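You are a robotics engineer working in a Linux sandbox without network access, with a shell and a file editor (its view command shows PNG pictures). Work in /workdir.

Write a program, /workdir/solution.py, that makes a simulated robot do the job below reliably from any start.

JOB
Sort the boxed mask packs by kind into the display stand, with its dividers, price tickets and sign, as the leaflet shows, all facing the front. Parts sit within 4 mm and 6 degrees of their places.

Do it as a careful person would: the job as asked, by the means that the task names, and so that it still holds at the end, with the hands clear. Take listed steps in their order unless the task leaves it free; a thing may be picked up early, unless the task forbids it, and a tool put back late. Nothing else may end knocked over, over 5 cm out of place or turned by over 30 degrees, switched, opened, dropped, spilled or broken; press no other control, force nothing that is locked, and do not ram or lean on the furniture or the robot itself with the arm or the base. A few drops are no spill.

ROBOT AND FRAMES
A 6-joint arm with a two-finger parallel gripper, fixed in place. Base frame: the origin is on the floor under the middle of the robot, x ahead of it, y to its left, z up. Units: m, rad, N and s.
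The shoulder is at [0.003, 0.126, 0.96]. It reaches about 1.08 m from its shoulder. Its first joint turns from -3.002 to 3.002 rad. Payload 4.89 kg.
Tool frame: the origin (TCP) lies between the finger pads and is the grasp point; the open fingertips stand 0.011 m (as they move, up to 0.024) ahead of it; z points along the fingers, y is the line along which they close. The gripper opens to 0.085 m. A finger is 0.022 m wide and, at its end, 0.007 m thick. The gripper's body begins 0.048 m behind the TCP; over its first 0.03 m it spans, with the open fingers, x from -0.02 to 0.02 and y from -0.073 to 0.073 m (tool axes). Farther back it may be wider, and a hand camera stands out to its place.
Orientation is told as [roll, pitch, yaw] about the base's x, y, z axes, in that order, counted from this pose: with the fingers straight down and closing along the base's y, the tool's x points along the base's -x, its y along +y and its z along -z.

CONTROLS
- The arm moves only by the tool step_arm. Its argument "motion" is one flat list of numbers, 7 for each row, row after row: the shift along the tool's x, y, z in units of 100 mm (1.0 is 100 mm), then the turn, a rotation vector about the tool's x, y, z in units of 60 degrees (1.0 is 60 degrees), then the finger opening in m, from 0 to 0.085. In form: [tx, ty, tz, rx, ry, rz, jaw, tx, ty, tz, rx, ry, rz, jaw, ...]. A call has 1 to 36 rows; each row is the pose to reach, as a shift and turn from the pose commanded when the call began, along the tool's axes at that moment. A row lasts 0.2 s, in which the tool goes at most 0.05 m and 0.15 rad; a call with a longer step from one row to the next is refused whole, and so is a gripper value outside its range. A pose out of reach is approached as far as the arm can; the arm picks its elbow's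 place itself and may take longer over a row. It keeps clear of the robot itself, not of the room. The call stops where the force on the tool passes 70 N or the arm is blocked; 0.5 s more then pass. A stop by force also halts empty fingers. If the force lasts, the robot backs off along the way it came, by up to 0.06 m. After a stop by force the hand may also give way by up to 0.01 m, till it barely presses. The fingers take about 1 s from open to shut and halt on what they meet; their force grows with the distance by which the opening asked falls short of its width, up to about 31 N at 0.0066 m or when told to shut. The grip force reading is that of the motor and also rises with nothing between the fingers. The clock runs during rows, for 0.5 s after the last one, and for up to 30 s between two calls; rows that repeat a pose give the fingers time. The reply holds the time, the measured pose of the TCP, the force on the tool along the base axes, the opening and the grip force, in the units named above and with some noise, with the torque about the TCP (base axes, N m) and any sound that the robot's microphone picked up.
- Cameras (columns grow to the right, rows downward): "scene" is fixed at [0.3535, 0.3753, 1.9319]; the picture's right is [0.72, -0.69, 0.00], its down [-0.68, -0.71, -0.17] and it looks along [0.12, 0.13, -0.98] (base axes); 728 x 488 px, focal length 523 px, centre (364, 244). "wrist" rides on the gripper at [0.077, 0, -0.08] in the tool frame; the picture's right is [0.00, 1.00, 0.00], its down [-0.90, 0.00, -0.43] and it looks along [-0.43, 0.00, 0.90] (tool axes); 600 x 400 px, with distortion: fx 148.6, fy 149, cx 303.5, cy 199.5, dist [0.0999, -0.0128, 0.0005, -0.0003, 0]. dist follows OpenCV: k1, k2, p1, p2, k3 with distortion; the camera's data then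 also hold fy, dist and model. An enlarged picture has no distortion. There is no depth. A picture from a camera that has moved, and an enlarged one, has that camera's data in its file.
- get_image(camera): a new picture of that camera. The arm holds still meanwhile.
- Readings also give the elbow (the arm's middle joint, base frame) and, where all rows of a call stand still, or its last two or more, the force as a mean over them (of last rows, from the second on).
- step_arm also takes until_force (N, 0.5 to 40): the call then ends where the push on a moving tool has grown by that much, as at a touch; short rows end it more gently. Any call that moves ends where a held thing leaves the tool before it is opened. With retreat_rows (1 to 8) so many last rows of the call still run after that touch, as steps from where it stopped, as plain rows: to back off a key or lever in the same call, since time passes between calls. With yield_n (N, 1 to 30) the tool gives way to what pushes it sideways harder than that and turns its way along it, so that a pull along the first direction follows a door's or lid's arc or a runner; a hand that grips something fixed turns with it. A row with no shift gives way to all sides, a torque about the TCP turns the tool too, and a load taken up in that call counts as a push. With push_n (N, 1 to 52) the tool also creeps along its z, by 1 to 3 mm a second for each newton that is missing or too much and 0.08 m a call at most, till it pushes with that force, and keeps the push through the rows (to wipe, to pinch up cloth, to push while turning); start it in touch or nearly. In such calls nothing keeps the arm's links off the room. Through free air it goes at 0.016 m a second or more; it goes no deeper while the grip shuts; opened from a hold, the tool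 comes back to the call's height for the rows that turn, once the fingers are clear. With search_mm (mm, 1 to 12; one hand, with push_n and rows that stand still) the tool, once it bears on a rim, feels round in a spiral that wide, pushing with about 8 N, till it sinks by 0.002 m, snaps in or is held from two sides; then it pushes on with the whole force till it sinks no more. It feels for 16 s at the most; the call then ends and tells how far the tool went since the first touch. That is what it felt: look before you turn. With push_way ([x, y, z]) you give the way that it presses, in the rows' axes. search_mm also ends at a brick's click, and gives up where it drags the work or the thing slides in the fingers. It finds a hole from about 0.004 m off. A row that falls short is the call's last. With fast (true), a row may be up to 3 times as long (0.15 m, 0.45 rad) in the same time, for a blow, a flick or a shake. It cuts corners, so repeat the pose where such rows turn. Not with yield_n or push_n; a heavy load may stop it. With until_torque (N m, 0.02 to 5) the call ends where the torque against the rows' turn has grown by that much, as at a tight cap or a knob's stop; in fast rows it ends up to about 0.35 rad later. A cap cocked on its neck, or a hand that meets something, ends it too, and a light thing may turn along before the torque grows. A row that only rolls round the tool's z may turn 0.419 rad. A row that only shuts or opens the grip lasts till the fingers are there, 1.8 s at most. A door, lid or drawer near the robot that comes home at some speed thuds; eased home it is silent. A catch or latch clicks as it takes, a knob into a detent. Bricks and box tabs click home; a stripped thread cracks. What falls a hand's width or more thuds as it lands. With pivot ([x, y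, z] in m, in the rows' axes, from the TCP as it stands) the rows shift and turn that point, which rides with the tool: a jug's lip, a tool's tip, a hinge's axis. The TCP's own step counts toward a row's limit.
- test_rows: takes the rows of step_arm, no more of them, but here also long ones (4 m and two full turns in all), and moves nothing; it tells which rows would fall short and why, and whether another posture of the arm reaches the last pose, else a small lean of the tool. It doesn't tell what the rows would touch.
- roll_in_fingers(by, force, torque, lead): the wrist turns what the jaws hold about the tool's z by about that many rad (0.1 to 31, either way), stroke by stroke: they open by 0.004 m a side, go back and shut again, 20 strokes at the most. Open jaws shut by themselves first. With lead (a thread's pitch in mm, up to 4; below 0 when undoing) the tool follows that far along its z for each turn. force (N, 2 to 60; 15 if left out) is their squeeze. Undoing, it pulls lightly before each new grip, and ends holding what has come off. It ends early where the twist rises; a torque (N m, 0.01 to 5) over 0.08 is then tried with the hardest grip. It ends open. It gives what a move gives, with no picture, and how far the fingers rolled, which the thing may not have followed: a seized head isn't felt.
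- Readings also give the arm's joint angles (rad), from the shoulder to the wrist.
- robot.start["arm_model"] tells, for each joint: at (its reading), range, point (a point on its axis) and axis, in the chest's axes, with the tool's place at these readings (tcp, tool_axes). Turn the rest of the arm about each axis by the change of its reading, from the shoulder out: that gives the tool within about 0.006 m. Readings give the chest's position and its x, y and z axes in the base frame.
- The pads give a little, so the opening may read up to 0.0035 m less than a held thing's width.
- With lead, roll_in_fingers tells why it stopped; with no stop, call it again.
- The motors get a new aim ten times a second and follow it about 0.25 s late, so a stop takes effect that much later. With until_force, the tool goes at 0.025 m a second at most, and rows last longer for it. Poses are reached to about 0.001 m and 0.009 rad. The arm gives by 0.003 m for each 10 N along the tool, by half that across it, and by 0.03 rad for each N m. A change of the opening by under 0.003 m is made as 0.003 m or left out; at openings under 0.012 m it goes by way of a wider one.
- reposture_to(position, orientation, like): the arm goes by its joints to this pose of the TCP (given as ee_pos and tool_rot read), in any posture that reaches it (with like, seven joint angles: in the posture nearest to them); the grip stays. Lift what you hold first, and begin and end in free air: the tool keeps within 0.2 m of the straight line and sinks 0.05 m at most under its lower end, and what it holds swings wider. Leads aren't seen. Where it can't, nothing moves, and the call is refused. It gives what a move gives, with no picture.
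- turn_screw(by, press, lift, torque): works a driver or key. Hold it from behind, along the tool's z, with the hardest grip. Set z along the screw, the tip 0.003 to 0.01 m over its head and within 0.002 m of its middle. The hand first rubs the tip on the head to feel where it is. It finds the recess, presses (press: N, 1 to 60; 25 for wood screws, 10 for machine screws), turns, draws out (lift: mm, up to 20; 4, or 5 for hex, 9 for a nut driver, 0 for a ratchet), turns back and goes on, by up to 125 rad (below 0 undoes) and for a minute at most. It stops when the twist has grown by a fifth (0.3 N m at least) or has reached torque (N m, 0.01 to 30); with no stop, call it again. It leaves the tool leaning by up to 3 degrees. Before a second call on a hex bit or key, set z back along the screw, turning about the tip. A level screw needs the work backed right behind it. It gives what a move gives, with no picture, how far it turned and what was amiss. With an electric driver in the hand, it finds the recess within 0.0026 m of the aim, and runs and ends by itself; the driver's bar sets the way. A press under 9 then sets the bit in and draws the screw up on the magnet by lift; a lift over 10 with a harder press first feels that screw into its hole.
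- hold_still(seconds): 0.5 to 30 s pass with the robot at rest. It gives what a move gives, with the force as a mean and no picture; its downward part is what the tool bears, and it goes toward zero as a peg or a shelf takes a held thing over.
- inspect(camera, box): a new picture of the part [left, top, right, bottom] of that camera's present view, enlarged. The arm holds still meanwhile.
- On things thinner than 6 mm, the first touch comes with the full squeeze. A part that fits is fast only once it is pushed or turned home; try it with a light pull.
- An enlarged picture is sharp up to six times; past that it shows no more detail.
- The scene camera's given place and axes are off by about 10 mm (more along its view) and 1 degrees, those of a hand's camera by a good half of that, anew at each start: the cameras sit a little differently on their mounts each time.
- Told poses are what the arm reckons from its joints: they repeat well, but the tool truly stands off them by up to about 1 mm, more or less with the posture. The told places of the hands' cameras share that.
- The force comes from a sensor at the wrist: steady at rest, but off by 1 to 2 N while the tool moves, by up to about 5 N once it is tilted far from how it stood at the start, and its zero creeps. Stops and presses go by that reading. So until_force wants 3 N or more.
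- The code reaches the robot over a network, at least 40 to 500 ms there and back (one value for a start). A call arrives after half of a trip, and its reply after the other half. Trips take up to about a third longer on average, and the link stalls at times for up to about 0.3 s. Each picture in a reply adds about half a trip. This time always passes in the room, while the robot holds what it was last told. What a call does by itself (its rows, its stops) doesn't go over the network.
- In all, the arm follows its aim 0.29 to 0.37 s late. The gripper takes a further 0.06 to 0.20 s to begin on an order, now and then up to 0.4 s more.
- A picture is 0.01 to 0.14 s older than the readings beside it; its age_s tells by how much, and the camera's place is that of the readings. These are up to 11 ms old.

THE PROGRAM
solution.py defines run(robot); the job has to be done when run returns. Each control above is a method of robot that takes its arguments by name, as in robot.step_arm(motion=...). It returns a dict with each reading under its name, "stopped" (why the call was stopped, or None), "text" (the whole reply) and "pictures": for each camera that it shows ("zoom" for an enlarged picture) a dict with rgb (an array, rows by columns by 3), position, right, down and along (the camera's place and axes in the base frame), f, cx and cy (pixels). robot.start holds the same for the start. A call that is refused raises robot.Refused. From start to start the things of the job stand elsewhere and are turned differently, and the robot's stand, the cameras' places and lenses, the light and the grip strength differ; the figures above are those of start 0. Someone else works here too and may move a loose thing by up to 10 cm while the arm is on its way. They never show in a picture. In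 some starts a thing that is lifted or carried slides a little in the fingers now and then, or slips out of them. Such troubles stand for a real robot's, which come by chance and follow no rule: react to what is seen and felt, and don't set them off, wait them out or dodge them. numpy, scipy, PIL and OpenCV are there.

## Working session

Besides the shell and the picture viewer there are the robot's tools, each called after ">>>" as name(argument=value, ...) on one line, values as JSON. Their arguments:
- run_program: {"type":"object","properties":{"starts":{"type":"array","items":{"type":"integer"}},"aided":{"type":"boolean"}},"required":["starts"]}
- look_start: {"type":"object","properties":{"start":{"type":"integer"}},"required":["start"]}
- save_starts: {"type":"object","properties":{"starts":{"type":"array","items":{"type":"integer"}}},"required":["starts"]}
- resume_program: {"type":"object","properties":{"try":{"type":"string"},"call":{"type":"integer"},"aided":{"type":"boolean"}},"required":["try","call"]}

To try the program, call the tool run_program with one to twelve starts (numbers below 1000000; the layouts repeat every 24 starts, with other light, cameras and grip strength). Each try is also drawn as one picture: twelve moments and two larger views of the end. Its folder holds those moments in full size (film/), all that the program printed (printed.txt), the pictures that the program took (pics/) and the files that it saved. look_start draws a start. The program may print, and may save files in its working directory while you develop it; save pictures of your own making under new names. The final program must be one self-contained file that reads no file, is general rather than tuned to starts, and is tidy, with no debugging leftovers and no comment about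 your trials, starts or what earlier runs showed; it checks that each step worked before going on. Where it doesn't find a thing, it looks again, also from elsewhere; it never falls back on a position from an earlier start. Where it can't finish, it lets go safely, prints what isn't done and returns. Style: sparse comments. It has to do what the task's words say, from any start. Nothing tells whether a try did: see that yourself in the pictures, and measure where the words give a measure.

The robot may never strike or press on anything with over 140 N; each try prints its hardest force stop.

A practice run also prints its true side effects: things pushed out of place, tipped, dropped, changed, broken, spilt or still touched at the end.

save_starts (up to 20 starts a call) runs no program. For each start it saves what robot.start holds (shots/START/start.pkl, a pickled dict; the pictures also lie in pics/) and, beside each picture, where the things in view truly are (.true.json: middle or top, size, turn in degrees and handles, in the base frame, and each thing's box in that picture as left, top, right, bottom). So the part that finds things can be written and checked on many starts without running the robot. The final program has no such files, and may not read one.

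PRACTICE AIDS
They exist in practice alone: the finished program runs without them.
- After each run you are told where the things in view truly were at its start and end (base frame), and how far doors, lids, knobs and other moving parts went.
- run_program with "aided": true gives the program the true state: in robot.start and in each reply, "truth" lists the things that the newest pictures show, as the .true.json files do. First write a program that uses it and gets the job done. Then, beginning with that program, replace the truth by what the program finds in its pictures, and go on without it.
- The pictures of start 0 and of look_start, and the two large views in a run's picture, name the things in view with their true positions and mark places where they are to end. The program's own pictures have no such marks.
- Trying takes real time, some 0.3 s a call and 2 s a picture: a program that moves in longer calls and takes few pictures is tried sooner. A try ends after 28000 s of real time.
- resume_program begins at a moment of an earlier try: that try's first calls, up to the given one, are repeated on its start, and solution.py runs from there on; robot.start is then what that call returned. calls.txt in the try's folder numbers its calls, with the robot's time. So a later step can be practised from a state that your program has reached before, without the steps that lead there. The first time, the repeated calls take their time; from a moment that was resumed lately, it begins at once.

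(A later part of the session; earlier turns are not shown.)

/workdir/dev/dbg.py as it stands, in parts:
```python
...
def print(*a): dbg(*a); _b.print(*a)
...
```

```bash
cd /workdir; cat dev/p3_arm.py; cat dev/dbg.py
```

```text
# Moving

DOWN = pose(turn=(0, np.pi, 0))
CAMERA = spot(77, 0, -79.4, 90 * DEG) @ pose(turn=(-0.445, 0, 0))
CLEAR = TABLE + 0.21
SPAN = 0.8145


class Trouble(Exception):
    """A step did not work."""


def turned_about(T, point, turn):
    return pose(point, turn) @ pose(-np.asarray(point)) @ T


class Arm:
    def __init__(self, robot, stand):
        self.robot, self.stand, start = robot, stand, robot.start
        self.shoulder = np.add(start["chest position"], start["arm_model"]["point"][0])
        self.hand = Thing("hand", finger_shape(85), None)
        self.offset, self.jaw = np.zeros(3), 0.085
        self.note(start)

    def note(self, reply):
        turn = Rotation.from_euler("xyz", reply["tool_rot"]).as_rotvec()
        self.hand.T = pose(self.offset + reply["ee_pos"], turn) @ DOWN
        self.width, self.force = reply["gripper_width"], np.array(reply["contact_force"])
        self.hand.shape = finger_shape(round(self.width / MM))

    def wrist(self, position, axis):
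        """The centres of the three wrist joints, from the hand inward."""
        last = position - 0.2417 * axis
        x, y, _ = last - self.shoulder
        bearing = np.arctan2(y, x) - np.arcsin(min(0.127 / np.hypot(x, y), 1))
        side = np.array([-np.sin(bearing), np.cos(bearing), 0])
        link = np.cross(axis, side)
        middle = last - 0.1 * link / norm(link)
        return np.array([last, middle, middle - 0.127 * side])

    def span(self, T):
        return norm(self.wrist(T[:3, 3], T[:3, 2])[2] - self.shoulder)

    def roll(self, T):
        """The angle of the last joint."""
        last, middle, _ = self.wrist(T[:3, 3], T[:3, 2])
        return np.arctan2((last - middle) @ T[:3, 1], (middle - last) @ T[:3, 0])

    def rolled(self, position, axis, roll):
        last, middle, _ = self.wrist(position, axis)
        link = (last - middle) / 0.1
        x = -np.cos(roll) * link - np.sin(roll) * np.cross(axis, link)
        return pose(position, Rotation.from_matrix(np.stack([x, np.cross(axis, x), axis], 1)).as_rotvec())

    def leaned(self, T, pivot):
        """The pose, leaned about the pivot toward the stand's front as far as the reach needs."""
        for lean in np.arange(0, 0.9, 0.005):
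            leaning = turned_about(T, pivot, lean * self.stand.T[:3, 0])
            if self.span(leaning) <= SPAN:
                break
        return leaning

    def lowest(self, T, outline):
        """The lowest point of the hand, the wrist and an outline given in the tool's frame."""
        points = np.r_[apply(T, outline), apply(T, PALM.corners), self.wrist(T[:3, 3], T[:3, 2]) - (0, 0, 0.06)]
        return points[points[:, 2].argmin()]

    def shaft(self, T, outline, top=CLEAR):
        """Poses from this one straight up, until everything is above the top."""
        foot = apply(T, outline)
        foot = foot[foot[:, 2] < foot[:, 2].min() + 0.01].mean(0)
        poses, height = [T], 0
        while (missing := top - self.lowest(poses[-1], outline)[2]) > 0.1 * MM:
            height += min(missing, 0.015)
            poses.append(self.leaned(raised(T, height), foot + (0, 0, height)))
        return poses

    def flight(self, goal, outline, top=CLEAR):
        """Poses to the goal that keep everything above the top and the last joint in its range."""
        poses = self.shaft(self.hand.T, outline, top)
        a, b = poses[-1], self.shaft(goal, outline, top)[-1]
        rolls = self.roll(a), self.roll(b)
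        count = int(max(norm(b[:3, 3] - a[:3, 3]) / 0.04,
                        np.hypot(rolls[1] - rolls[0], norm(b[:3, 2] - a[:3, 2])) / 0.1)) + 1
        for share in np.arange(1, count) / count:
            blend = a + share * (b - a)
            T = self.rolled(blend[:3, 3], blend[:3, 2] / norm(blend[:3, 2]), np.interp(share, (0, 1), rolls))
            poses.append(self.shaft(self.leaned(T, self.lowest(T, outline)), outline, top)[-1])
        return poses[1:] + self.shaft(goal, outline, top)[::-1]

    def clearance(self, T, opening, points):
        """How near the hand and wrist come to the points."""
        if self.span(T) > SPAN or abs(self.roll(T)) > 2.95:
            return -1.0
        points = points[points[:, 2] > self.lowest(T, finger_shape(opening).corners)[2] - 0.01]
        local = apply(inv(T), points)
        local = local[(np.abs(local[:, :2]) < (0.115, 0.085)).all(1)]
        wrist = min(norm(points - joint, axis=1).min(initial=1) for joint in self.wrist(T[:3, 3], T[:3, 2]))
        return min(finger_shape(opening).gap(local), PALM.gap(local) - 4 * MM, wrist - 0.075)

    def move(self, poses, stride=0.04, **stops):
        """Goes through the poses; tells whether it came to the last."""
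        rows, last = [], self.hand.T
        for T in poses:
            step = twist(inv(last) @ T)
            count = int(max(norm(step[:3]) / stride, norm(step[3:]) / 0.13)) + 1
            rows += [last @ pose(*np.split(step * (i + 1) / count, 2)) for i in range(count)]
            last = T
        rows.append(last)
        while rows:
            steps = [twist(inv(self.hand.T) @ T) for T in rows[:36]]
            steps = list(itertools.takewhile(lambda step: norm(step[3:]) < 2.8, steps))
            motion = [[*step[:3] * 10, *step[3:] / (60 * DEG), self.jaw] for step in steps]
            reply = self.robot.step_arm(motion=np.ravel(motion).tolist(), **stops)
            self.note(reply)
            if reply["stopped"] or norm(self.hand.T[:3, 3] - rows[len(steps) - 1][:3, 3]) > 0.006:
                return False
            rows = rows[len(steps):]
        return True

    def set_jaw(self, opening):
        self.jaw = float(opening)
        self.note(self.robot.step_arm(motion=[0, 0, 0, 0, 0, 0, self.jaw] * 2))

    def picture(self, points):
        """An enlarged picture from the hand's camera that holds these points."""
        lens = self.robot.start["pictures"]["wrist"]
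        p = apply(inv(self.hand.T @ CAMERA), points)
        xy = np.clip(p[:, :2] / np.maximum(p[:, 2:], 0.01), (-1.3, -1), (1.3, 1))
        r2 = (xy ** 2).sum(1, keepdims=True)
        uv = lens["f"] * xy * (1 + lens["dist"][0] * r2 + lens["dist"][1] * r2 ** 2) + (lens["cx"], lens["cy"])
        size = np.array(lens["rgb"].shape[1::-1])
        half = size / 2 * np.clip((np.ptp(uv, axis=0) / size).max(), 1 / 6, 0.8)
        middle = np.clip((uv.min(0) + uv.max(0)) / 2, half, size - half)
        box = np.r_[middle - half, middle + half].round().astype(int).tolist()
        picture = self.robot.inspect(camera="wrist", box=box)["pictures"]["zoom"]
        # The camera's place, not the joints' reckoning, is what all that is seen is measured from.
        told = camera_pose(picture) @ inv(CAMERA)
        self.offset += told[:3, 3] - self.hand.T[:3, 3]
        self.hand.T = told
        return picture


# ---- debug hooks (not in the final program)
import pickle as _pk, time as _time, traceback as _tb
_SH = dict(STAND=STAND, RACK=RACK, TRAY=TRAY, PACK=PACK, DIVIDER=DIVIDER, TICKET=TICKET, SIGN=SIGN, PALM=PALM)
_D = dict(n=0, job=None, f=None, t=open('dbg.txt', 'w'))
import builtins as _b
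def dbg(*a): _b.print(*a, file=_D['t'], flush=True)
def print(*a): dbg(*a); _b.print(*a)
def _snap():
    j = _D['job']; nm = {id(v): k for k, v in _SH.items()}
    return [(t.name, nm.get(id(t.shape), round(j.arm.width / MM)), t.paint, j.things.index(t.parent) if t.parent else None, t.local.copy()) for t in j.things]
def _log(*rec):
    if _D['f'] is None: _D['f'] = open('log.pkl', 'wb')
    _pk.dump(rec, _D['f']); _D['f'].flush()
_vi = View.__init__
def _vinit(self, picture, things, mount=np.eye(4)):
    _vi(self, picture, things, mount); _D['n'] += 1; self.n = _D['n']
    _log('view', self.n, {k: v for k, v in picture.items() if k != 'rgb'}, cv2.imencode('.png', picture['rgb'])[1].tobytes(), mount, _snap())
View.__init__ = _vinit
_ji = Job.__init__
def _jinit(self, robot):
    _ji(self, robot); _D['job'] = self
Job.__init__ = _jinit
def _wrap(fn):
    def w(view, group, *a, **k):
        before, T0 = _snap(), group[0].T
        r = fn(view, group, *a, **k)
        idx = [_D['job'].things.index(t) for t in group]
        d = twist(inv(T0) @ group[0].T) / np.repeat((MM, DEG), 3)
        dbg(f'   [v{view.n} {fn.__name__} {group[0].name}{idx[0]} f={view.f:.0f}] {r:.2f} d=' + ' '.join(f'{x:.1f}' for x in d))
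        _log(fn.__name__, view.n, idx, a, k, r, before, _snap())
        return r
    return w
align = _wrap(align); sweep_colours = _wrap(sweep_colours)
class _Spy:
    def __init__(s, r): s._r = r; s.start = r.start; s.Refused = r.Refused; s.n = 0
    def __getattr__(s, name):
        def call(**k):
            o = getattr(s._r, name)(**k); s.n += 1; s.t = o.get('time_s', getattr(s, 't', 0))
            extra = [l for l in o['text'].split('\n') if l.split(':')[0] not in ('time_s', 'ee_pos', 'tool_rot', 'contact_force', 'torque', 'gripper_width', 'gripper_force', 'joint angles', 'elbow', 'chest position', 'chest axes', "joints allow a turn about the tool's z of")]
            if name == 'step_arm' and (extra or o['stopped']): dbg(f'   <call {s.n} t={o["time_s"]} stopped={o["stopped"]} F={o["contact_force"]}', ' | '.join(extra)[:300])
            _log('call', s.n, name, k, {a: b for a, b in o.items() if a != 'pictures'})
            return o
        return call
_run = run
def run(robot):
    t0 = _time.time(); spy = _Spy(robot)
    try: _run(spy)
    except Exception: print(_tb.format_exc())
    print(f'real {_time.time() - t0:.0f}s cpu {_time.process_time():.0f}s calls {spy.n} views {_D["n"]} robot time {spy.t}')
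```

```bash
cd /workdir; cat dev/p4_job.py; cat dev/ov.py; cat dev/t_plan.py
```

```text
# The job

APPROACH, RELEASE = 12, 8


def padded(points, margin):
    return np.concatenate([points + margin * np.array(d) for d in ((1, 1, 0), (1, -1, 0), (-1, 1, 0), (-1, -1, 0))])


def held_width(part):
    """In mm. A ticket is held by its ends, since the packs stand too close behind its slot."""
    return round(2 * part.shape.corners[:, 0 if part.shape is TICKET else 1].max() / MM)


def grasps(part):
    """Tool poses in the part's frame, the most upright first."""
    to_pad = DOWN @ pose((0, 0, 0.019 - fingertip(held_width(part) * MM)))
    if part.shape is TICKET:
        return [spot(0, 0, 43) @ pose(turn=(tilt, 0, 0)) @ spot(yaw=90 * DEG) @ to_pad for tilt in (0, 0.15, 0.3)]
    x, z, shift = (16, 95, 0) if part.shape is DIVIDER else (0, part.shape.corners[:, 2].max() / MM - 12, 42)
    return [spot(x + shift * np.sin(tilt), 0, z) @ pose(turn=(0, tilt, 0)) @ spot(yaw=heading) @ to_pad
            for tilt in sorted(np.arange(-7, 8) * 0.15, key=abs) for heading in (0, np.pi)]


class Job:
    def __init__(self, robot):
        self.stand, self.rack = Thing("stand", STAND, "stand"), Thing("rack", RACK, "rack")
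        self.robot, self.arm, self.mount = robot, Arm(robot, self.stand), np.eye(4)
        self.trays = [Thing("tray", TRAY, "wood") for _ in range(2)]
        self.holders = [self.stand, self.rack, *self.trays]
        self.dividers = [Thing("divider", DIVIDER, "divider", self.rack, spot(x, 0, 7)) for x in (-120, 0, 120)]
        self.tickets = [Thing("ticket", TICKET, "any", self.rack, spot(x, -38, 7)) for x in (-135, -45, 45, 135)]
        self.sign = Thing("sign", SIGN, "sign", self.rack, spot(0, 38, 9))
        self.packs = [Thing("pack", PACK, "any", tray, spot(0, 43 * slot, 4))
                      for tray in self.trays for slot in np.arange(-2.5, 3)]
        self.parts = [*self.dividers, *self.packs, *self.tickets, self.sign]
        self.things = [self.arm.hand, *self.holders, *self.parts]

    def group(self, holder):
        return [holder] + [part for part in self.parts if part.parent is holder]

    def outline(self):
        """Corners of the fingers and of what they hold, in the tool's frame."""
        hand = self.arm.hand
        return apply(inv(hand.T), np.concatenate([thing.corners for thing in self.group(hand)]))

    def fly(self, goal):
        if not self.arm.move(self.arm.flight(goal, self.outline())):
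            raise Trouble("the arm was stopped on its way")

    def look(self, points):
        return View(self.arm.picture(points), self.things, self.mount)

    def look_at(self, holder, margin):
        return self.look(padded(np.concatenate([thing.corners for thing in self.group(holder)]), margin))

    def find_from_above(self, side):
        camera = camera_pose(self.robot.start["pictures"]["scene"])
        aim = camera[:3, 3] + camera[:3, 2] * (TABLE - camera[2, 3]) / camera[2, 2]
        bearing = np.arctan2(aim[1], aim[0]) + side * 60 * DEG
        self.fly(spot(420 * np.cos(bearing), 420 * np.sin(bearing), 1080, bearing) @ DOWN)
        view = View(self.robot.get_image(camera="scene")["pictures"]["scene"], self.holders + self.parts)
        places = list(wood_spots(view, aim))
        middle = np.mean(places, 0)
        misfits = []
        for holder, place, radius in zip(self.holders, [middle, middle, *places], (0.25, 0.3, 0.11, 0.11)):
            holder.T = pose(place, (0, 0, np.arctan2(middle[1], middle[0]) - 90 * DEG))
            misfits.append(sweep_colours(view, self.group(holder), radius, 42 * DEG))
        dbg("scene", np.round(misfits, 2))
        return max(misfits) < 0.34

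    def view_from(self, holder, x, y, z, heading):
        """Puts the camera at a place in the holder's frame, with the fingers down."""
        T = holder.T @ spot(x, y, z, heading * DEG) @ DOWN @ pose(-CAMERA[:3, 3])
        self.fly(self.arm.leaned(T, (T @ CAMERA)[:3, 3]))

    def survey(self):
        """Looks closely at every holder, and finds from that how the hand's camera sits."""
        left, right = sorted(self.trays, key=lambda tray: (inv(self.stand.T) @ tray.T)[0, 3])
        stations = [(right, 0, -180, 400, 90), (self.stand, 130, -40, 400, 180), (self.stand, 0, -140, 380, 90),
                    (self.rack, 0, -170, 340, 90), (self.stand, -130, -40, 400, 0), (left, 0, -180, 400, 90)]
        sightings, views = [], {}
        for holder, *station in stations:
            self.view_from(holder, *station)
            group = self.group(holder)
            if holder not in views:
                sweep_colours(self.look_at(holder, 0.07), group, 0.13, 18 * DEG)
                self.view_from(holder, *station)
            views[holder] = view = self.look_at(holder, 0.02)
            sweep_colours(view, group, 0.024, 6 * DEG)
            align(view, group, (8, 8, 6 if sightings else 22, 0, 0, 2), (10, 10, 10, 1.5, 1.5, 3))
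            align(view, group, (3, 3, 3, 0, 0, 0.5), (10, 10, 10, 1.5, 1.5, 3))
            sightings.append(sighting(view, group))
            holder.T = level(holder.T)
            self.mount, error = calibrate(sightings)
        dbg("mount", np.round(twist(self.mount) * 1000, 1), "error", np.round(error, 2))
        for view in views.values():
            view.things = self.holders + self.parts
        for parts in (self.packs, self.tickets):
            name_kinds(parts, [base_colour(views[part.parent], part) for part in parts])
        for pack in self.packs:
            contrast = title_contrast(views[pack.parent], pack)
            dbg(pack.paint, round(contrast, 3))
            if contrast < 0.05:
                pack.local = pack.local @ spot(yaw=np.pi)
        dbg([ticket.paint for ticket in self.tickets])

    def obstacles(self, *but):
        return np.concatenate([apply(t.T, t.shape.points) for t in self.holders + self.parts if t not in but])

    def has_room(self, part, T, grasp, opening):
        """Whether the hand can bring the part to this pose, or fetch it from there, and leave."""
        arm, others = self.arm, self.obstacles(part)
        others = others[norm(others[:, :2] - T[:2, 3], axis=1) < 0.45]
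        if arm.clearance(T @ grasp, opening, others) < 2 * MM:
            return False
        fingers = finger_shape(opening).corners
        for above in arm.shaft(T @ grasp, np.r_[fingers, apply(inv(grasp), part.shape.corners)]):
            carried = above @ inv(grasp)
            if arm.clearance(above, opening, others) < 2 * MM:
                return False
            if carried[:3, 2] @ T[:3, 2] < 0.9999 and part.shape.gap(apply(inv(carried), others)) < 1.2 * MM:
                return False
        everything = np.r_[others, apply(T, part.shape.points)]
        return all(arm.clearance(above, opening, everything) > 1.5 * MM for above in arm.shaft(T @ grasp, fingers))

    def choose_grasp(self, part, goal):
        width = held_width(part)
        for grasp in grasps(part):
            if self.has_room(part, goal, grasp, width + RELEASE) and \
                    self.has_room(part, level(part.T, part.T[2, 3]), grasp, width + APPROACH):
                return grasp
        return None

    def track(self, holder, view):
        holder.T = level(holder.T)
        return align(view, self.group(holder), (4, 4, 0, 0, 0, 1), (4, 4, 1, 0.2, 0.2, 1))

    def pick(self, part, grasp):
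        arm, holder = self.arm, part.parent
        width = held_width(part)
        fingers = finger_shape(width + APPROACH).corners
        top = max(thing.corners[:, 2].max() for thing in self.group(holder)) + 0.015
        arm.jaw = (width + APPROACH) * MM
        self.fly(arm.shaft(part.T @ grasp, fingers, top)[-1])
        view = self.look_at(holder, 0.01)
        self.track(holder, view)
        align(view, [part], (3, 1.5, 0, 3, 0, 0), (2, 1, 0.3, 2, 0.3, 1))
        part.T = level(part.T, part.T[2, 3])
        if not arm.move(arm.shaft(part.T @ grasp, fingers, top)[::-1], until_force=8):
            raise Trouble(f"the fingers met something on the way to a {part.name}")
        arm.set_jaw(0)
        dbg("grip", arm.width, arm.force)
        part.move_to(arm.hand)
        arm.move(arm.shaft(arm.hand.T, self.outline())[1:])

    def check_hold(self, part, view):
        pivot = apply(inv(part.local), (0, 0, 0.005))
        return align(view, [part], (6, 0, 6, 0, 5, 0), (3, 0.7, 3, 0.4, 3, 0.4), pivot)

    def mouth(self, part, goal):
        """How far above its seat a part is still well clear of everything."""
        points = apply(inv(goal), self.obstacles(part))
        low = part.shape.corners[part.shape.corners[:, 2] < MM]
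        return points[(np.abs(points[:, :2]) < low[:, :2].max(0) + 0.007).all(1), 2].max() + 0.007

    def put(self, part, holder, seat):
        arm = self.arm
        self.fly(arm.shaft(holder.T @ seat @ inv(part.local), self.outline())[-1])
        for stage in range(2):
            goal = holder.T @ seat
            view = self.look(np.r_[part.corners, padded(goal[None, :3, 3], 0.09)])
            self.check_hold(part, view)
            self.track(holder, view)
            goal = holder.T @ seat
            mouth = self.mouth(part, goal)
            shaft = arm.shaft(goal @ inv(part.local), self.outline(), goal[2, 3] + mouth)
            if stage == 0:
                arm.move(arm.shaft(shaft[-1], self.outline())[::-1])
        dbg("off by", np.round(twist(inv(shaft[-1] @ part.local) @ part.T) / np.repeat((MM, DEG), 3), 1))
        arm.move(shaft[:0:-1] + [raised(shaft[0], -0.7 * MM)], stride=0.004, until_force=8)
        dbg("seated", np.round(twist(inv(goal) @ part.T) / np.repeat((MM, DEG), 3), 1), arm.force)
        arm.set_jaw((held_width(part) + RELEASE) * MM)
        part.parent, part.local = holder, seat
        arm.move(arm.shaft(arm.hand.T, self.outline())[1:])
        view = self.look(padded(part.corners, 0.06))
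        self.track(holder, view)
        align(view, [part], (4, 3, 4, 3, 0, 0), (3, 3, 3, 3, 2, 2))

    def steps(self):
        """The leaflet's steps: which parts may go to which seat in the stand."""
        for x in (-LANE, 0, LANE):
            yield self.dividers, spot(x, 3, 8, 90 * DEG)
        for lane, kind in enumerate(KINDS):
            for y, floor in POCKETS:
                yield [pack for pack in self.packs if pack.paint == kind], spot((lane - 1.5) * LANE, y, floor)
        for lane, kind in enumerate(KINDS):
            yield [ticket for ticket in self.tickets if ticket.paint == kind], spot((lane - 1.5) * LANE, -81, 8)
        yield [self.sign], spot(0, 82, 164)

    def fill(self):
        for parts, seat in self.steps():
            parts = [part for part in parts if part.parent is not self.stand]
            parts.sort(key=lambda part: (part.local[0, 0] > 0, -norm(part.T[:2, 3])))
            for part in parts:
                grasp = self.choose_grasp(part, self.stand.T @ seat)
                if grasp is not None:
                    break
            else:
                raise Trouble(f"no way to hold a {part.name}")
            dbg("===", part.name, part.paint, np.round(seat[:3, 3] * 1000), "grasp", np.round(grasp[:3, 2], 2), round(grasp[0, 0], 1))
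            self.pick(part, grasp)
            self.put(part, self.stand, seat)


def run(robot):
    job = Job(robot)
    job.find_from_above(-1) or job.find_from_above(1)
    job.survey()
    job.fill()
# ov.py RUNDIR out cols scale view... : overlays of the state after the last fit of each view (vNb = before fits)
import sys,pickle,os
exec(''.join(open(f'/workdir/dev/{p}.py').read() for p in ('p1_geo','p2_see','p3_arm')))
SH=dict(STAND=STAND,RACK=RACK,TRAY=TRAY,PACK=PACK,DIVIDER=DIVIDER,TICKET=TICKET,SIGN=SIGN,PALM=PALM)
def records(run):
    import glob
    f=open(glob.glob(f'/workdir/runs/{run}*/log.pkl')[0] if '/' not in run else run+'/log.pkl','rb')
    while True:
        try: yield pickle.load(f)
        except EOFError: return
def restore(snap):
    th=[Thing(n,SH[s] if s in SH else finger_shape(s),p,None,l) for n,s,p,_,l in snap]
    for t,r in zip(th,snap): t.parent=None if r[3] is None else th[r[3]]
    return th
def mkview(rec,snap=None):
    pic=dict(rec[2]); pic['rgb']=cv2.imdecode(np.frombuffer(rec[3],np.uint8),1)
    th=restore(snap or rec[5]); return View(pic,th,rec[4]),th
def overlay(view,things,sc=1,g=0.7):
    im=cv2.resize((255*(view.rgb[:,:,::-1]/255.)**g).astype(np.uint8),None,fx=sc,fy=sc,interpolation=cv2.INTER_CUBIC if sc>=1 else cv2.INTER_AREA)
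    for t in things:
        P,N=edge_probes(view,[t],np.eye(4))
        if len(P):
            for u in view.project(P): cv2.circle(im,tuple((((u+.5)*sc-.5)*16).astype(int)),8,(0,0,255) if t.paint is None else (0,255,0) if t.parent is None else (255,255,0),-1,cv2.LINE_AA,4)
    return im
def sheet(out,ims,cols):
    H=max(i.shape[0] for i in ims); W=max(i.shape[1] for i in ims)
    ims=[np.pad(i,((0,H-i.shape[0]),(0,W-i.shape[1]),(0,0))) for i in ims]
    while len(ims)%cols: ims.append(ims[0]*0)
    cv2.imwrite(out,np.vstack([np.hstack(ims[i:i+cols]) for i in range(0,len(ims),cols)]))
if __name__=='__main__':
    run,out,cols,sc=sys.argv[1],sys.argv[2],int(sys.argv[3]),float(sys.argv[4]); V={}; A={}
    for r in records(run):
        if r[0]=='view': V[r[1]]=r
        elif r[0]!='call': A[r[1]]=r[-1]
    ims=[]
    for a in sys.argv[5:]:
        n=int(a.rstrip('br')); v,th=mkview(V[n],None if a.endswith('b') else A.get(n))
        im=overlay(v,[] if a.endswith('r') else th,sc); cv2.putText(im,a,(3,16),0,0.6,(0,0,255),2); ims.append(im)
    sheet(out,ims,cols)
import pickle,time,sys
exec(''.join(open(f'/workdir/dev/{p}.py').read() for p in ('p1_geo','p2_see','p3_arm','p4_job')))
def dbg(*a): pass
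L=pickle.load(open('dev/layouts.pkl','rb'))
def mk(s):
    class R: start=pickle.load(open(f'shots/{s}/start.pkl','rb'))
    j=Job(R)
    for h,(c,y) in zip(j.holders,L[s]): h.T=pose((c[0],c[1],TABLE),(0,0,y*DEG))
    for p,k in zip(j.packs+j.tickets,'kids cloth pale cloth kids cloth pink pale kids pink pale pink kids pink cloth pale'.split()): p.paint=k
    for i in (3,7): j.packs[i].local=j.packs[i].local@spot(yaw=np.pi)
    return j
if __name__=='__main__':
  for s in map(int,sys.argv[1:]) if sys.argv[1:] else range(24):
    j=mk(s); o=f'{s}: '; t0=time.time()
    for parts,seat in j.steps():
        parts=[p for p in parts if p.parent is not j.stand]; parts.sort(key=lambda part: (part.local[0, 0] > 0, -norm(part.T[:2, 3])))
        for n,p in enumerate(parts):
            g=j.choose_grasp(p,j.stand.T@seat)
            if g is not None: break
        if g is None: p=parts[0]
        o+=p.name[0]+(str(j.packs.index(p)) if p in j.packs else '')+('!!' if g is None else '%s%d'%('L' if g[0,0]<0 else 'R',round(-np.arcsin(g[0,2] if p.name!='ticket' else g[1,2])/0.15)))+' '
        p.parent,p.local=j.stand,seat
    print(o,f'{time.time()-t0:.0f}s')
```

View /workdir/start0/pics/000_scene.png

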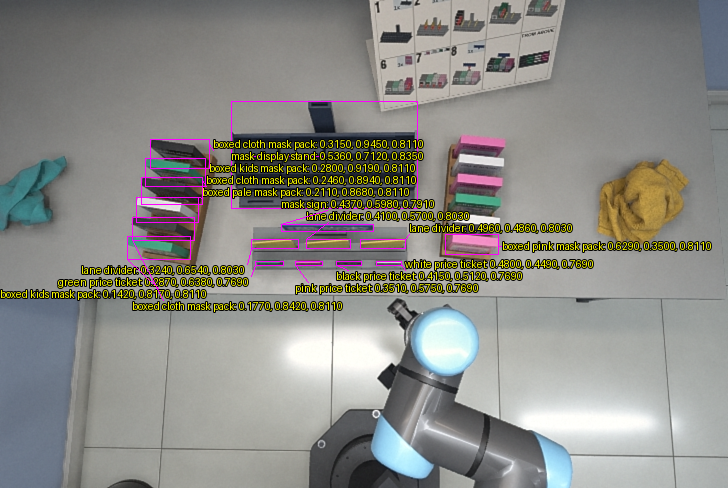

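```bash
cd /workdir; ls runs runs/012*; cat runs/012*/dbg.txt | head -150; cat dev/x_grip.py; cat runs/013*/dbg.txt
```

```text
runs:
002_start1
004_start1
005_start1
006_start1
007_start1
008_start0
009_start0
010_start0
011_start0
012_start1
013_start1

runs/012_start1:
calls.txt
dbg.txt
film
film.png
log.pkl
pics
printed.txt
solution.py
   [v1 sweep_colours stand1 f=651] 0.18 d=-5.7 154.6 0.0 0.0 0.0 -1.3
   [v1 sweep_colours rack2 f=651] 0.24 d=-3.8 -33.8 0.0 0.0 0.0 0.7
   [v1 sweep_colours tray3 f=651] 0.27 d=48.7 53.5 0.0 0.0 0.0 -4.7
   [v1 sweep_colours tray4 f=651] 0.30 d=-20.9 120.0 0.0 0.0 0.0 11.3
scene [0.18 0.24 0.27 0.3 ]
   [v2 sweep_colours tray3 f=314] 0.26 d=18.5 -3.0 0.0 0.0 0.0 -0.7
   [v3 sweep_colours tray3 f=442] 0.25 d=0.0 0.0 0.0 0.0 0.0 0.7
   [v3 align tray3 f=442] 0.97 d=0.6 -3.1 2.9 -0.3 -0.1 -0.9
   [v3 align tray3 f=442] 0.97 d=0.0 -0.0 0.0 -0.0 -0.0 -0.0
   [v4 sweep_colours stand1 f=250] 0.22 d=27.9 11.3 0.0 0.0 0.0 -1.3
   [v5 sweep_colours stand1 f=269] 0.22 d=0.0 0.0 0.0 0.0 0.0 0.0
   [v5 align stand1 f=269] 0.93 d=0.5 -0.7 0.6 0.0 0.1 -0.1
   [v5 align stand1 f=269] 0.93 d=0.0 -0.0 -0.0 -0.0 0.0 0.0
   [v6 sweep_colours stand1 f=413] 0.21 d=-6.4 -6.3 0.0 0.0 0.0 0.0
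   [v6 align stand1 f=413] 0.98 d=0.6 0.0 -0.2 0.0 0.0 -0.1
   [v6 align stand1 f=413] 0.98 d=0.0 -0.0 -0.0 -0.0 -0.0 -0.0
   [v7 sweep_colours rack2 f=312] 0.26 d=16.1 7.5 0.0 0.0 0.0 0.0
   [v8 sweep_colours rack2 f=434] 0.26 d=-1.1 -1.0 0.0 0.0 0.0 -0.7
   [v8 align rack2 f=434] 0.91 d=0.9 0.7 -0.2 0.3 -0.0 0.1
   [v8 align rack2 f=434] 0.91 d=-0.0 0.0 0.0 0.0 -0.0 -0.0
   [v9 sweep_colours stand1 f=268] 0.24 d=-2.1 0.0 0.0 0.0 0.0 -0.7
   [v9 align stand1 f=268] 0.91 d=2.2 -0.0 -0.0 -0.0 0.2 0.7
   [v9 align stand1 f=268] 0.91 d=-0.0 0.0 -0.0 0.0 -0.0 -0.0
   [v10 sweep_colours tray4 f=318] 0.30 d=18.1 6.7 0.0 0.0 0.0 0.0
   [v11 sweep_colours tray4 f=449] 0.27 d=0.8 -1.3 0.0 0.0 0.0 -0.7
   [v11 align tray4 f=449] 0.99 d=0.2 0.5 -0.1 -0.0 0.1 0.3
   [v11 align tray4 f=449] 0.99 d=-0.0 0.0 -0.0 0.0 0.0 0.0
mount [ 1.1  5.3  7.  -5.4  2.2 -0.5] error [0.23 0.24 0.19 0.34 0.22 0.2 ]
pink 0.249
pale 0.01
kids 0.307
pink 0.276
pale 0.341
pink 0.277
kids 0.057
cloth 0.421
pale 0.349
cloth 0.023
kids 0.383
cloth 0.674
['kids', 'pink', 'cloth', 'pale']
=== divider divider [-102.    3.    8.] grasp [ 0.  0. -1.] -1.0
   [v12 align rack2 f=282] 0.91 d=0.2 0.9 0.7 0.0 -0.0 0.1
   [v12 align divider7 f=282] 0.49 d=-2.5 0.1 -0.0 0.1 -0.1 -0.1
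   <call 26 t=81.0 stopped=None F=[0.2, -0.8, -0.5] mean force: [0.34, -0.24, -0.35]
grip 0.0027 [ 0.2 -0.8 -0.5]
   [v13 align divider7 f=304] 0.56 d=-3.8 1.6 -5.9 0.6 -0.5 -0.2
   [v13 align stand1 f=304] 0.96 d=-0.2 -0.3 0.4 -0.1 -0.1 0.0
   [v14 align divider7 f=289] 1.00 d=-2.1 0.1 -0.6 0.0 2.2 0.1
   [v14 align stand1 f=289] 0.98 d=0.2 0.1 -0.1 -0.1 0.0 0.0
off by [-2.1 -0.4  0.2 -0.1  2.3  0.4]
   <call 32 t=97.7 stopped=stopped in row 7: the force on the tool changed by as much as was asked; the commanded pose now lies on the row's line, as far along as the tool got F=[0.2, 0.2, 0.6] stopped in row 7: the force on the tool changed by as much as was asked; the commanded pose now lies on the row's line, as far along as the tool got
seated [ 0.1 -0.1 74.5 -0.  -0.2 -0.1] [0.2 0.2 0.6]
   <call 33 t=99.6 stopped=None F=[0.1, 0.2, 0.5] mean force: [0.25, 0.08, 0.3]
   [v15 align stand1 f=306] 0.93 d=-0.2 -0.1 0.3 -0.1 -0.0 -0.0
   [v15 align divider7 f=306] 0.50 d=-2.0 0.8 0.2 0.4 -1.2 -0.2
=== divider divider [0. 3. 8.] grasp [ 0.  0. -1.] -1.0
   [v16 align rack2 f=294] 0.97 d=-0.0 -0.9 0.8 0.0 0.1 -0.1
   [v16 align divider5 f=294] 0.50 d=-1.9 0.0 0.0 -0.1 -0.1 -0.1
   <call 39 t=114.9 stopped=None F=[0.3, -0.1, -0.3] mean force: [0.32, 0.09, -0.15]
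grip 0.0027 [ 0.3 -0.1 -0.3]
   [v17 align divider5 f=302] 0.61 d=-6.9 1.3 -1.6 0.4 1.3 -0.3
   [v17 align stand1 f=302] 0.87 d=-0.1 -0.3 0.1 -0.2 -0.0 0.0
   [v18 align divider5 f=281] 0.75 d=-1.1 0.1 -1.6 0.0 -0.5 0.0
   [v18 align stand1 f=281] 0.80 d=0.2 0.8 -0.1 -0.0 0.0 0.0
off by [-3.   0.4 -0.9  0.1  0.1 -0.1]
   <call 45 t=131.3 stopped=stopped in row 7: the force on the tool changed by as much as was asked; the commanded pose now lies on the row's line, as far along as the tool got F=[0.5, -0.1, 0.9] stopped in row 7: the force on the tool changed by as much as was asked; the commanded pose now lies on the row's line, as far along as the tool got
seated [ 0.3  0.1 75.  -0.2 -0.4 -0.1] [ 0.5 -0.1  0.9]
   <call 46 t=133.2 stopped=None F=[0.3, -0.1, 0.1] mean force: [0.35, -0.07, 0.17]
   [v19 align stand1 f=306] 0.81 d=0.1 -0.2 -0.0 -0.1 0.1 -0.0
   [v19 align divider5 f=306] 0.72 d=-1.6 -0.9 -1.1 -0.4 -1.5 0.3
=== divider divider [102.   3.   8.] grasp [ 0.  0. -1.] -1.0
   [v20 align rack2 f=264] 0.92 d=0.1 0.2 0.4 -0.0 0.0 -0.1
   [v20 align divider6 f=264] 1.00 d=-0.2 -0.1 -0.0 -0.0 -0.0 -0.0
   <call 52 t=148.6 stopped=None F=[0.1, 0.1, -0.1] mean force: [0.14, 0.01, -0.1]
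grip 0.0027 [ 0.1  0.1 -0.1]
   <call 53 t=150.7 stopped=stopped in row 6: the held thing left the tool; the commanded pose is now the measured one F=[0.5, -0.1, -0.2] stopped in row 6: the held thing left the tool; the commanded pose is now the measured one
   [v21 align divider6 f=302] 0.54 d=-4.3 0.4 -6.0 0.1 -0.1 0.2
   [v21 align stand1 f=302] 0.75 d=-0.0 -0.1 0.3 -0.2 0.0 -0.0
   [v22 align divider6 f=289] 0.46 d=-2.6 -0.1 -0.5 0.1 3.2 -0.1
   [v22 align stand1 f=289] 0.81 d=0.0 0.6 0.0 0.0 0.0 0.0
off by [-2.9  0.4 -0.1  0.1  3.3  0. ]
seated [ 0.2 -0.3 -0.4  0.   0.1  0.1] [0.  0.1 0. ]
   <call 59 t=169.5 stopped=None F=[-0.1, 0.1, 0.1] mean force: [0.08, 0.12, 0.07]
   [v23 align stand1 f=306] 0.79 d=-0.2 -0.5 0.3 -0.4 -0.0 0.0
   [v23 align divider6 f=306] 0.55 d=-1.8 0.4 -2.7 0.0 -1.8 0.1
=== pack cloth [-153.  -35.    8.] grasp [ 0.  0. -1.] -1.0
   [v24 align tray4 f=260] 0.99 d=-0.2 -0.1 -0.0 0.1 0.1 -0.0
   [v24 align pack17 f=260] 1.00 d=0.2 0.2 0.0 0.1 -0.1 -0.0
   <call 65 t=187.1 stopped=None F=[0.0, -0.1, -0.2] mean force: [-0.07, -0.05, -0.09]
grip 0.0156 [ 0.  -0.1 -0.2]
   [v25 align pack17 f=301] 0.58 d=-0.4 -0.4 -0.0 -0.2 0.0 -0.3
   [v25 align stand1 f=301] 0.93 d=0.1 -0.2 -0.2 0.0 0.1 -0.0
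   [v26 align pack17 f=288] 0.76 d=-0.1 0.0 0.6 0.0 -0.1 -0.0
   [v26 align stand1 f=288] 0.88 d=0.0 -0.1 -0.1 0.2 0.1 0.0
off by [-0.1  0.6  0.2 -0.  -0.2  0.1]
seated [ 0.5  0.1  0.  -0.  -0.1  0.1] [ 0.  -0.3  0.9]
   <call 73 t=213.6 stopped=None F=[-0.1, -0.3, 0.2] mean force: [-0.1, -0.23, 0.38]
   [v27 align stand1 f=281] 0.84 d=-0.1 -0.3 -0.2 -0.0 0.1 -0.1
   [v27 align pack17 f=281] 0.89 d=3.3 1.3 -2.4 0.4 -1.0 -0.3
=== pack cloth [-153.    3.   30.] grasp [ 0.  0. -1.] -1.0
   [v28 align tray4 f=370] 0.96 d=0.0 0.5 -0.0 -0.0 0.1 0.0
   [v28 align pack19 f=370] 0.98 d=0.1 -0.1 0.1 -0.1 -0.1 -0.0
   <call 79 t=226.8 stopped=None F=[0.2, 0.4, 0.4] mean force: [0.2, 0.31, 0.46]
grip 0.016 [0.2 0.4 0.4]
   [v29 align pack19 f=300] 0.48 d=-13.0 -0.1 4.1 0.0 4.3 -0.3
   [v29 align stand1 f=300] 0.89 d=-0.1 -0.1 0.1 0.1 0.1 0.0
   <call 83 t=237.4 stopped=None F=[1.8, 4.0, 14.9] heard: crack
   [v30 align pack19 f=269] 0.32 d=-10.2 0.0 -1.5 0.1 3.9 -0.1
   [v30 align stand1 f=269] 0.91 d=0.2 0.1 0.1 0.0 0.1 0.0
off by [-10.3   6.    6.8   1.9   3.4   0.4]
   <call 85 t=240.0 stopped=stopped in row 4: the force on the tool changed by as much as was asked; the commanded pose now lies on the row's line, as far along as the tool got F=[0.7, 1.8, 1.9] stopped in row 4: the force on the tool changed by as much as was asked; the commanded pose now lies on the row's line, as far along as the tool got
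seated [-7.   7.5 91.2  1.8  1.9  0.6] [0.7 1.8 1.9]
   <call 86 t=241.7 stopped=None F=[0.4, 0.2, 0.4] mean force: [0.41, 0.42, 0.47]
   <call 87 t=243.0 stopped=None F=[0.4, 0.1, 0.3] mean force: [0.37, 0.14, 0.27]
   [v31 align stand1 f=279] 0.64 d=-0.3 -0.2 0.2 0.1 0.2 -0.0
   [v31 align pack19 f=279] 0.48 d=-3.6 1.7 2.2 1.9 -0.4 0.0
=== pack cloth [-153.   41.   52.] grasp [ 0.  0. -1.] -1.0
   [v32 align tray4 f=315] 0.99 d=0.5 -0.0 -0.2 -0.0 0.1 0.0
   [v32 align pack15 f=315] 1.00 d=0.1 -0.1 0.1 -0.1 -0.1 -0.0
   <call 92 t=253.5 stopped=None F=[-0.1, -0.1, 0.4] mean force: [-0.05, -0.23, 0.34]
grip 0.016 [-0.1 -0.1  0.4]
   [v33 align pack15 f=300] 0.81 d=-10.0 -0.9 -2.1 -0.4 3.6 -0.1
   [v33 align stand1 f=300] 0.74 d=-0.3 0.3 0.8 0.7 0.1 0.1
   [v34 align pack15 f=282] 0.41 d=10.9 0.1 -7.4 0.1 -3.1 -0.1
   [v34 align stand1 f=282] 0.66 d=0.3 -0.0 0.0 -0.2 0.0 -0.1
off by [10.   0.2 -5.6  1.2 -3.  -0.2]
seated [-0.1 -0.4 -0.9  0.   0.   0.4] [ 0.3  0.2 -0.6]
   <call 99 t=272.4 stopped=None F=[-0.1, 0.3, -0.1] mean force: [0.15, 0.28, -0.2]
   [v35 align stand1 f=239] 0.72 d=-0.1 0.2 0.4 0.0 0.2 -0.0
   [v35 align pack15 f=239] 0.88 d=-3.3 -3.3 0.8 -2.2 1.2 0.3
=== pack kids [-51. -35.   8.] grasp [ 0.  0. -1.] -1.0
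   [v36 align tray4 f=332] 0.94 d=-0.4 -0.1 0.1 -0.0 0.0 -0.0
   [v36 align pack18 f=332] 1.00 d=0.0 -0.1 0.1 -0.1 -0.1 -0.1
   <call 105 t=284.7 stopped=None F=[0.1, -0.3, 0.5] mean force: [0.06, -0.22, 0.34]
grip 0.0156 [ 0.1 -0.3  0.5]
   [v37 align pack18 f=304] 0.31 d=-3.8 -1.3 -2.8 -0.7 2.0 -0.1
   [v37 align stand1 f=304] 0.79 d=0.3 0.2 0.0 0.0 0.2 0.1
   [v38 align pack18 f=301] 0.67 d=5.4 -0.5 -1.8 -0.4 -3.9 0.1
   [v38 align stand1 f=301] 0.70 d=0.5 -0.1 0.2 0.1 0.1 -0.0
off by [-1.7  0.1 15.2 -0.  -3.5 -0.1]
   <call 111 t=297.9 stopped=stopped in row 3: the force on the tool changed by as much as was asked; the commanded pose now lies on the row's line, as far along as the tool got F=[-1.1, 0.5, 0.8] stopped in row 3: the force on the tool changed by as much as was asked; the commanded pose now lies on the row's line, as far along as the tool got
seated [-2.300e+00  1.500e+00  1.227e+02  2.000e-01 -2.700e+00 -1.000e-01] [-1.1  0.5  0.8]
   <call 112 t=300.0 stopped=None F=[-0.1, 0.0, -0.3] mean force: [-0.37, 0.24, 0.02]
   <call 113 t=301.3 stopped=None F=[0.0, 0.2, -0.3] mean force: [-0.17, 0.13, -0.33]
   [v39 align stand1 f=325] 0.53 d=-0.3 -0.1 -0.2 -0.1 0.0 -0.1
   [v39 align pack18 f=325] 0.32 d=-1.1 0.0 -2.8 -0.2 -1.6 -0.2
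=== pack kids [-51.   3.  30.] grasp [ 0.  0. -1.] -1.0
   [v40 align tray3 f=261] 0.98 d=0.5 0.4 -0.2 -0.0 0.0 -0.0
   [v40 align pack10 f=261] 1.00 d=0.0 -0.0 0.1 -0.0 0.0 0.1

def _run(robot):
    j=Job(robot); a=j.arm
    j.stand.T=pose((0.5207,0.5520,TABLE),(0,0,-0.7783)); j.trays[0].T=pose((0.2436,0.7159,TABLE),(0,0,-0.5423)); j.trays[1].T=pose((0.7258,0.2625,TABLE),(0,0,-0.8277)); j.rack.T=pose((0.39,0.4136,TABLE),(0,0,-0.7286))
    j.mount=pose((0.0003,0.005,0.0069),(-0.0054,0.0022,-0.0005))
    p=j.packs[7]; g=grasps(p)[0]; a.jaw=0.03
    j.fly(raised(p.T@g,0.05)); v=j.look_at(p.parent,0.01); j.track(p.parent,v); a.move([level(p.T,p.T[2,3])@g],until_force=8)
    for w in (19,18,17.5,17,16.5,16,15.5,15,14,13):
        o=robot.step_arm(motion=[0,0,0,0,0,0,w/1000]*2); print(w,o['gripper_width'],o['gripper_force'],o['contact_force'])
        if w in (19,16.5,15): j.look(p.corners[p.corners[:,2]>0.8])
        a.set_jaw(0.026)
    a.set_jaw(0.016); p.move_to(a.hand); T=a.hand.T; a.move([raised(T,0.15)]); j.look(p.corners); print(robot.hold_still(seconds=1)['text'])
    a.move([raised(T,0.04)]); a.move([raised(T,-0.004)],stride=0.003,until_force=8); print(a.force,a.hand.T[2,3]-T[2,3]); j.look(p.corners)
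   [v1 align tray4 f=310] 0.99 d=-0.2 -0.4 -0.1 -0.0 0.0 -0.2
   <call 4 t=9.6 stopped=None F=[0.1, -0.7, 0.0] mean force: [0.09, -0.54, 0.11]
19 0.0192 0.0 [0.1, -0.7, 0.0]
   <call 6 t=12.0 stopped=None F=[0.0, -0.6, 0.2] mean force: [0.13, -0.49, 0.14]
   <call 7 t=13.9 stopped=None F=[0.2, -0.4, 0.3] mean force: [0.17, -0.48, 0.14]
18 0.0184 0.1 [0.2, -0.4, 0.3]
   <call 8 t=15.7 stopped=None F=[0.4, -0.6, 0.1] mean force: [0.16, -0.48, 0.15]
   <call 9 t=17.4 stopped=None F=[0.0, -0.5, 0.2] mean force: [0.12, -0.49, 0.12]
17.5 0.018 1.6 [0.0, -0.5, 0.2]
   <call 10 t=19.3 stopped=None F=[0.1, -0.4, 0.1] mean force: [0.11, -0.5, 0.14]
   <call 11 t=21.0 stopped=None F=[0.1, -0.6, 0.2] mean force: [0.11, -0.51, 0.17]
17 0.018 2.9 [0.1, -0.6, 0.2]
   <call 12 t=22.8 stopped=None F=[0.2, -0.6, 0.1] mean force: [0.14, -0.52, 0.16]
   <call 13 t=24.5 stopped=None F=[0.0, -0.7, 0.1] mean force: [0.15, -0.52, 0.17]
16.5 0.018 3.7 [0.0, -0.7, 0.1]
   <call 15 t=27.1 stopped=None F=[0.2, -0.5, 0.2] mean force: [0.17, -0.51, 0.14]
   <call 16 t=28.8 stopped=None F=[0.1, -0.6, 0.3] mean force: [0.13, -0.56, 0.18]
16 0.0177 6.7 [0.1, -0.6, 0.3]
   <call 17 t=30.6 stopped=None F=[0.2, -0.5, 0.1] mean force: [0.15, -0.49, 0.11]
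   <call 18 t=32.5 stopped=None F=[0.2, -0.5, 0.1] mean force: [0.15, -0.52, 0.12]
15.5 0.0177 7.8 [0.2, -0.5, 0.1]
   <call 19 t=34.4 stopped=None F=[0.1, -0.5, 0.1] mean force: [0.13, -0.51, 0.11]
   <call 20 t=36.3 stopped=None F=[0.3, -0.5, 0.1] mean force: [0.17, -0.51, 0.14]
15 0.0177 10.3 [0.3, -0.5, 0.1]
   <call 22 t=38.7 stopped=None F=[0.3, -0.5, 0.1] mean force: [0.15, -0.44, 0.11]
   <call 23 t=40.5 stopped=None F=[0.2, -0.6, 0.0] mean force: [0.17, -0.43, 0.11]
14 0.0177 14.4 [0.2, -0.6, 0.0]
   <call 24 t=42.4 stopped=None F=[0.2, -0.4, 0.1] mean force: [0.14, -0.46, 0.08]
   <call 25 t=44.3 stopped=None F=[0.0, -0.7, 0.1] mean force: [0.18, -0.45, 0.13]
13 0.0177 18.5 [0.0, -0.7, 0.1]
   <call 26 t=46.0 stopped=None F=[0.1, -0.6, 0.3] mean force: [0.17, -0.42, 0.08]
   <call 27 t=48.2 stopped=None F=[0.2, -0.6, 0.1] mean force: [0.18, -0.42, 0.13]
time_s: 53.0
ee_pos: [0.6779, 0.219, 1.0219]
tool_rot: [0.005, 0.002, -0.827]
contact_force: [0.2, -0.1, -1.1]
mean force: [0.09, -0.2, -1.09]
torque: [0.0, 0.02, -0.04]
gripper_width: 0.0177
gripper_force: 6.4
joint angles: [0.133, 0.384, 0.0, 1.419, 1.806, 1.566, 0.96]
elbow: [0.2171, 0.0277, 1.3541]
chest position: [0.0001, -0.0001, 0.96]
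chest axes: [[1.0, 0.0, 0.0], [0.0, 1.0, 0.0], [0.0, 0.0, 1.0]]
[-0.5  0.3  7.7] -0.00029766452953261524
real 92s cpu 1s calls 33 views 6 robot time 59.2
```

```bash
cd /workdir; python dev/ov.py 012 tmp/a.png 3 0.75 12 13 14 15 20 23 24 25 26; python - <<'E'
import cv2; print(cv2.imread('/workdir/tmp/a.png').shape)
E
tail -40 runs/012*/dbg.txt | cut -c1-200; cat runs/012*/printed.txt | tail -20
```

```text
(891, 1350, 3)
   [v84 align ticket21 f=289] 1.00 d=0.0 -0.0 0.1 -0.3 -0.0 -0.1
   <call 262 t=669.3 stopped=None F=[0.2, 0.1, 0.1] stops so far: 1, the hardest at 70 N
   <call 263 t=671.5 stopped=None F=[0.1, 0.2, 0.2] mean force: [0.1, 0.13, 0.23] | stops so far: 1, the hardest at 70 N
grip 0.0559 [0.1 0.2 0.2]
   <call 264 t=675.6 stopped=None F=[-0.2, 0.5, -0.2] stops so far: 1, the hardest at 70 N
   <call 265 t=678.7 stopped=None F=[-0.1, 0.5, 0.2] stops so far: 1, the hardest at 70 N
   [v85 align ticket21 f=323] 0.92 d=0.1 0.3 -0.3 0.1 -0.4 -0.1
   [v85 align stand1 f=323] 0.38 d=-0.2 0.3 0.4 -0.1 0.1 0.0
   <call 267 t=684.4 stopped=None F=[-3.3, -5.5, 27.3] stops so far: 1, the hardest at 70 N
   [v86 align ticket21 f=283] 0.61 d=8.1 0.2 -5.1 0.1 -2.7 0.0
   [v86 align stand1 f=283] 0.41 d=-3.7 -2.6 -0.5 0.0 0.0 -0.8
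off by [14.   5.5  8.3  0.5 -1.8  1.4]
   <call 269 t=686.8 stopped=stopped in row 3: the force on the tool changed by as much as was asked; the commanded pose now lies on the row's line, as far along as the tool got F=[-4.4, -3.2, 11.6] s
seated [12.5  4.8 32.9  0.6 -0.8  1.1] [-4.4 -3.2 11.6]
   <call 270 t=689.4 stopped=None F=[-0.1, 0.0, 0.1] mean force: [-0.72, -0.08, 2.91] | stops so far: 1, the hardest at 70 N
   <call 271 t=692.7 stopped=None F=[0.0, 0.3, -0.4] stops so far: 1, the hardest at 70 N
   [v87 align stand1 f=537] 0.36 d=-4.4 -3.9 0.1 -0.0 0.0 0.0
   [v87 align ticket21 f=537] 0.51 d=4.1 -3.8 0.2 -1.4 -0.9 -0.0
=== sign sign [  0.  82. 164.] grasp [ 0.  0. -1.] -1.0
   <call 273 t=700.1 stopped=None F=[-0.3, 0.1, -0.1] stops so far: 1, the hardest at 70 N
   [v88 align rack2 f=239] 0.54 d=-1.0 -3.7 0.5 -0.1 0.1 -0.6
   [v88 align sign24 f=239] 0.63 d=-0.2 1.7 0.0 -2.5 -0.0 -0.3
   <call 275 t=704.4 stopped=None F=[-0.1, -0.2, -0.1] stops so far: 1, the hardest at 70 N
   <call 276 t=706.5 stopped=None F=[-0.9, -0.9, -0.2] mean force: [-0.52, -0.71, -0.23] | stops so far: 1, the hardest at 70 N
grip 0.0041 [-0.9 -0.9 -0.2]
   <call 277 t=710.7 stopped=None F=[-0.2, -0.4, -0.9] stops so far: 1, the hardest at 70 N
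   <call 278 t=713.3 stopped=None F=[-0.6, -0.3, -0.6] stops so far: 1, the hardest at 70 N
   [v89 align sign24 f=214] 0.92 d=-1.0 -0.1 -0.7 0.0 0.8 -0.1
   [v89 align stand1 f=214] 0.45 d=4.4 -1.4 -0.7 -0.3 -0.1 0.1
   <call 280 t=715.8 stopped=None F=[-0.3, 0.2, -0.5] stops so far: 1, the hardest at 70 N
   [v90 align sign24 f=216] 0.88 d=-1.9 -0.1 0.1 0.0 1.5 -0.0
   [v90 align stand1 f=216] 0.44 d=0.2 1.6 0.5 -0.2 -0.1 -0.1
off by [-1.7 -0.3 -1.3  0.2  1.3 -0.2]
   <call 282 t=719.0 stopped=stopped in row 6: the force on the tool changed by as much as was asked; the commanded pose now lies on the row's line, as far along as the tool got F=[-0.1, 0.4, 0.8] sto
seated [-0.5  0.2 26.2  0.2  0.2  0.2] [-0.1  0.4  0.8]
   <call 283 t=720.9 stopped=None F=[-0.3, -0.1, 0.2] mean force: [-0.25, -0.02, 0.12] | stops so far: 1, the hardest at 70 N
   <call 284 t=722.2 stopped=None F=[-0.3, -0.1, -0.1] mean force: [-0.25, -0.09, 0.07] | stops so far: 1, the hardest at 70 N
   [v91 align stand1 f=207] 0.44 d=1.6 0.3 0.1 -0.1 0.0 0.6
   [v91 align sign24 f=207] 0.02 d=0.3 0.5 4.8 0.5 -1.7 -0.1
real 1034s cpu 40s calls 285 views 91 robot time 722.2
real 1034s cpu 40s calls 285 views 91 robot time 722.2
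```

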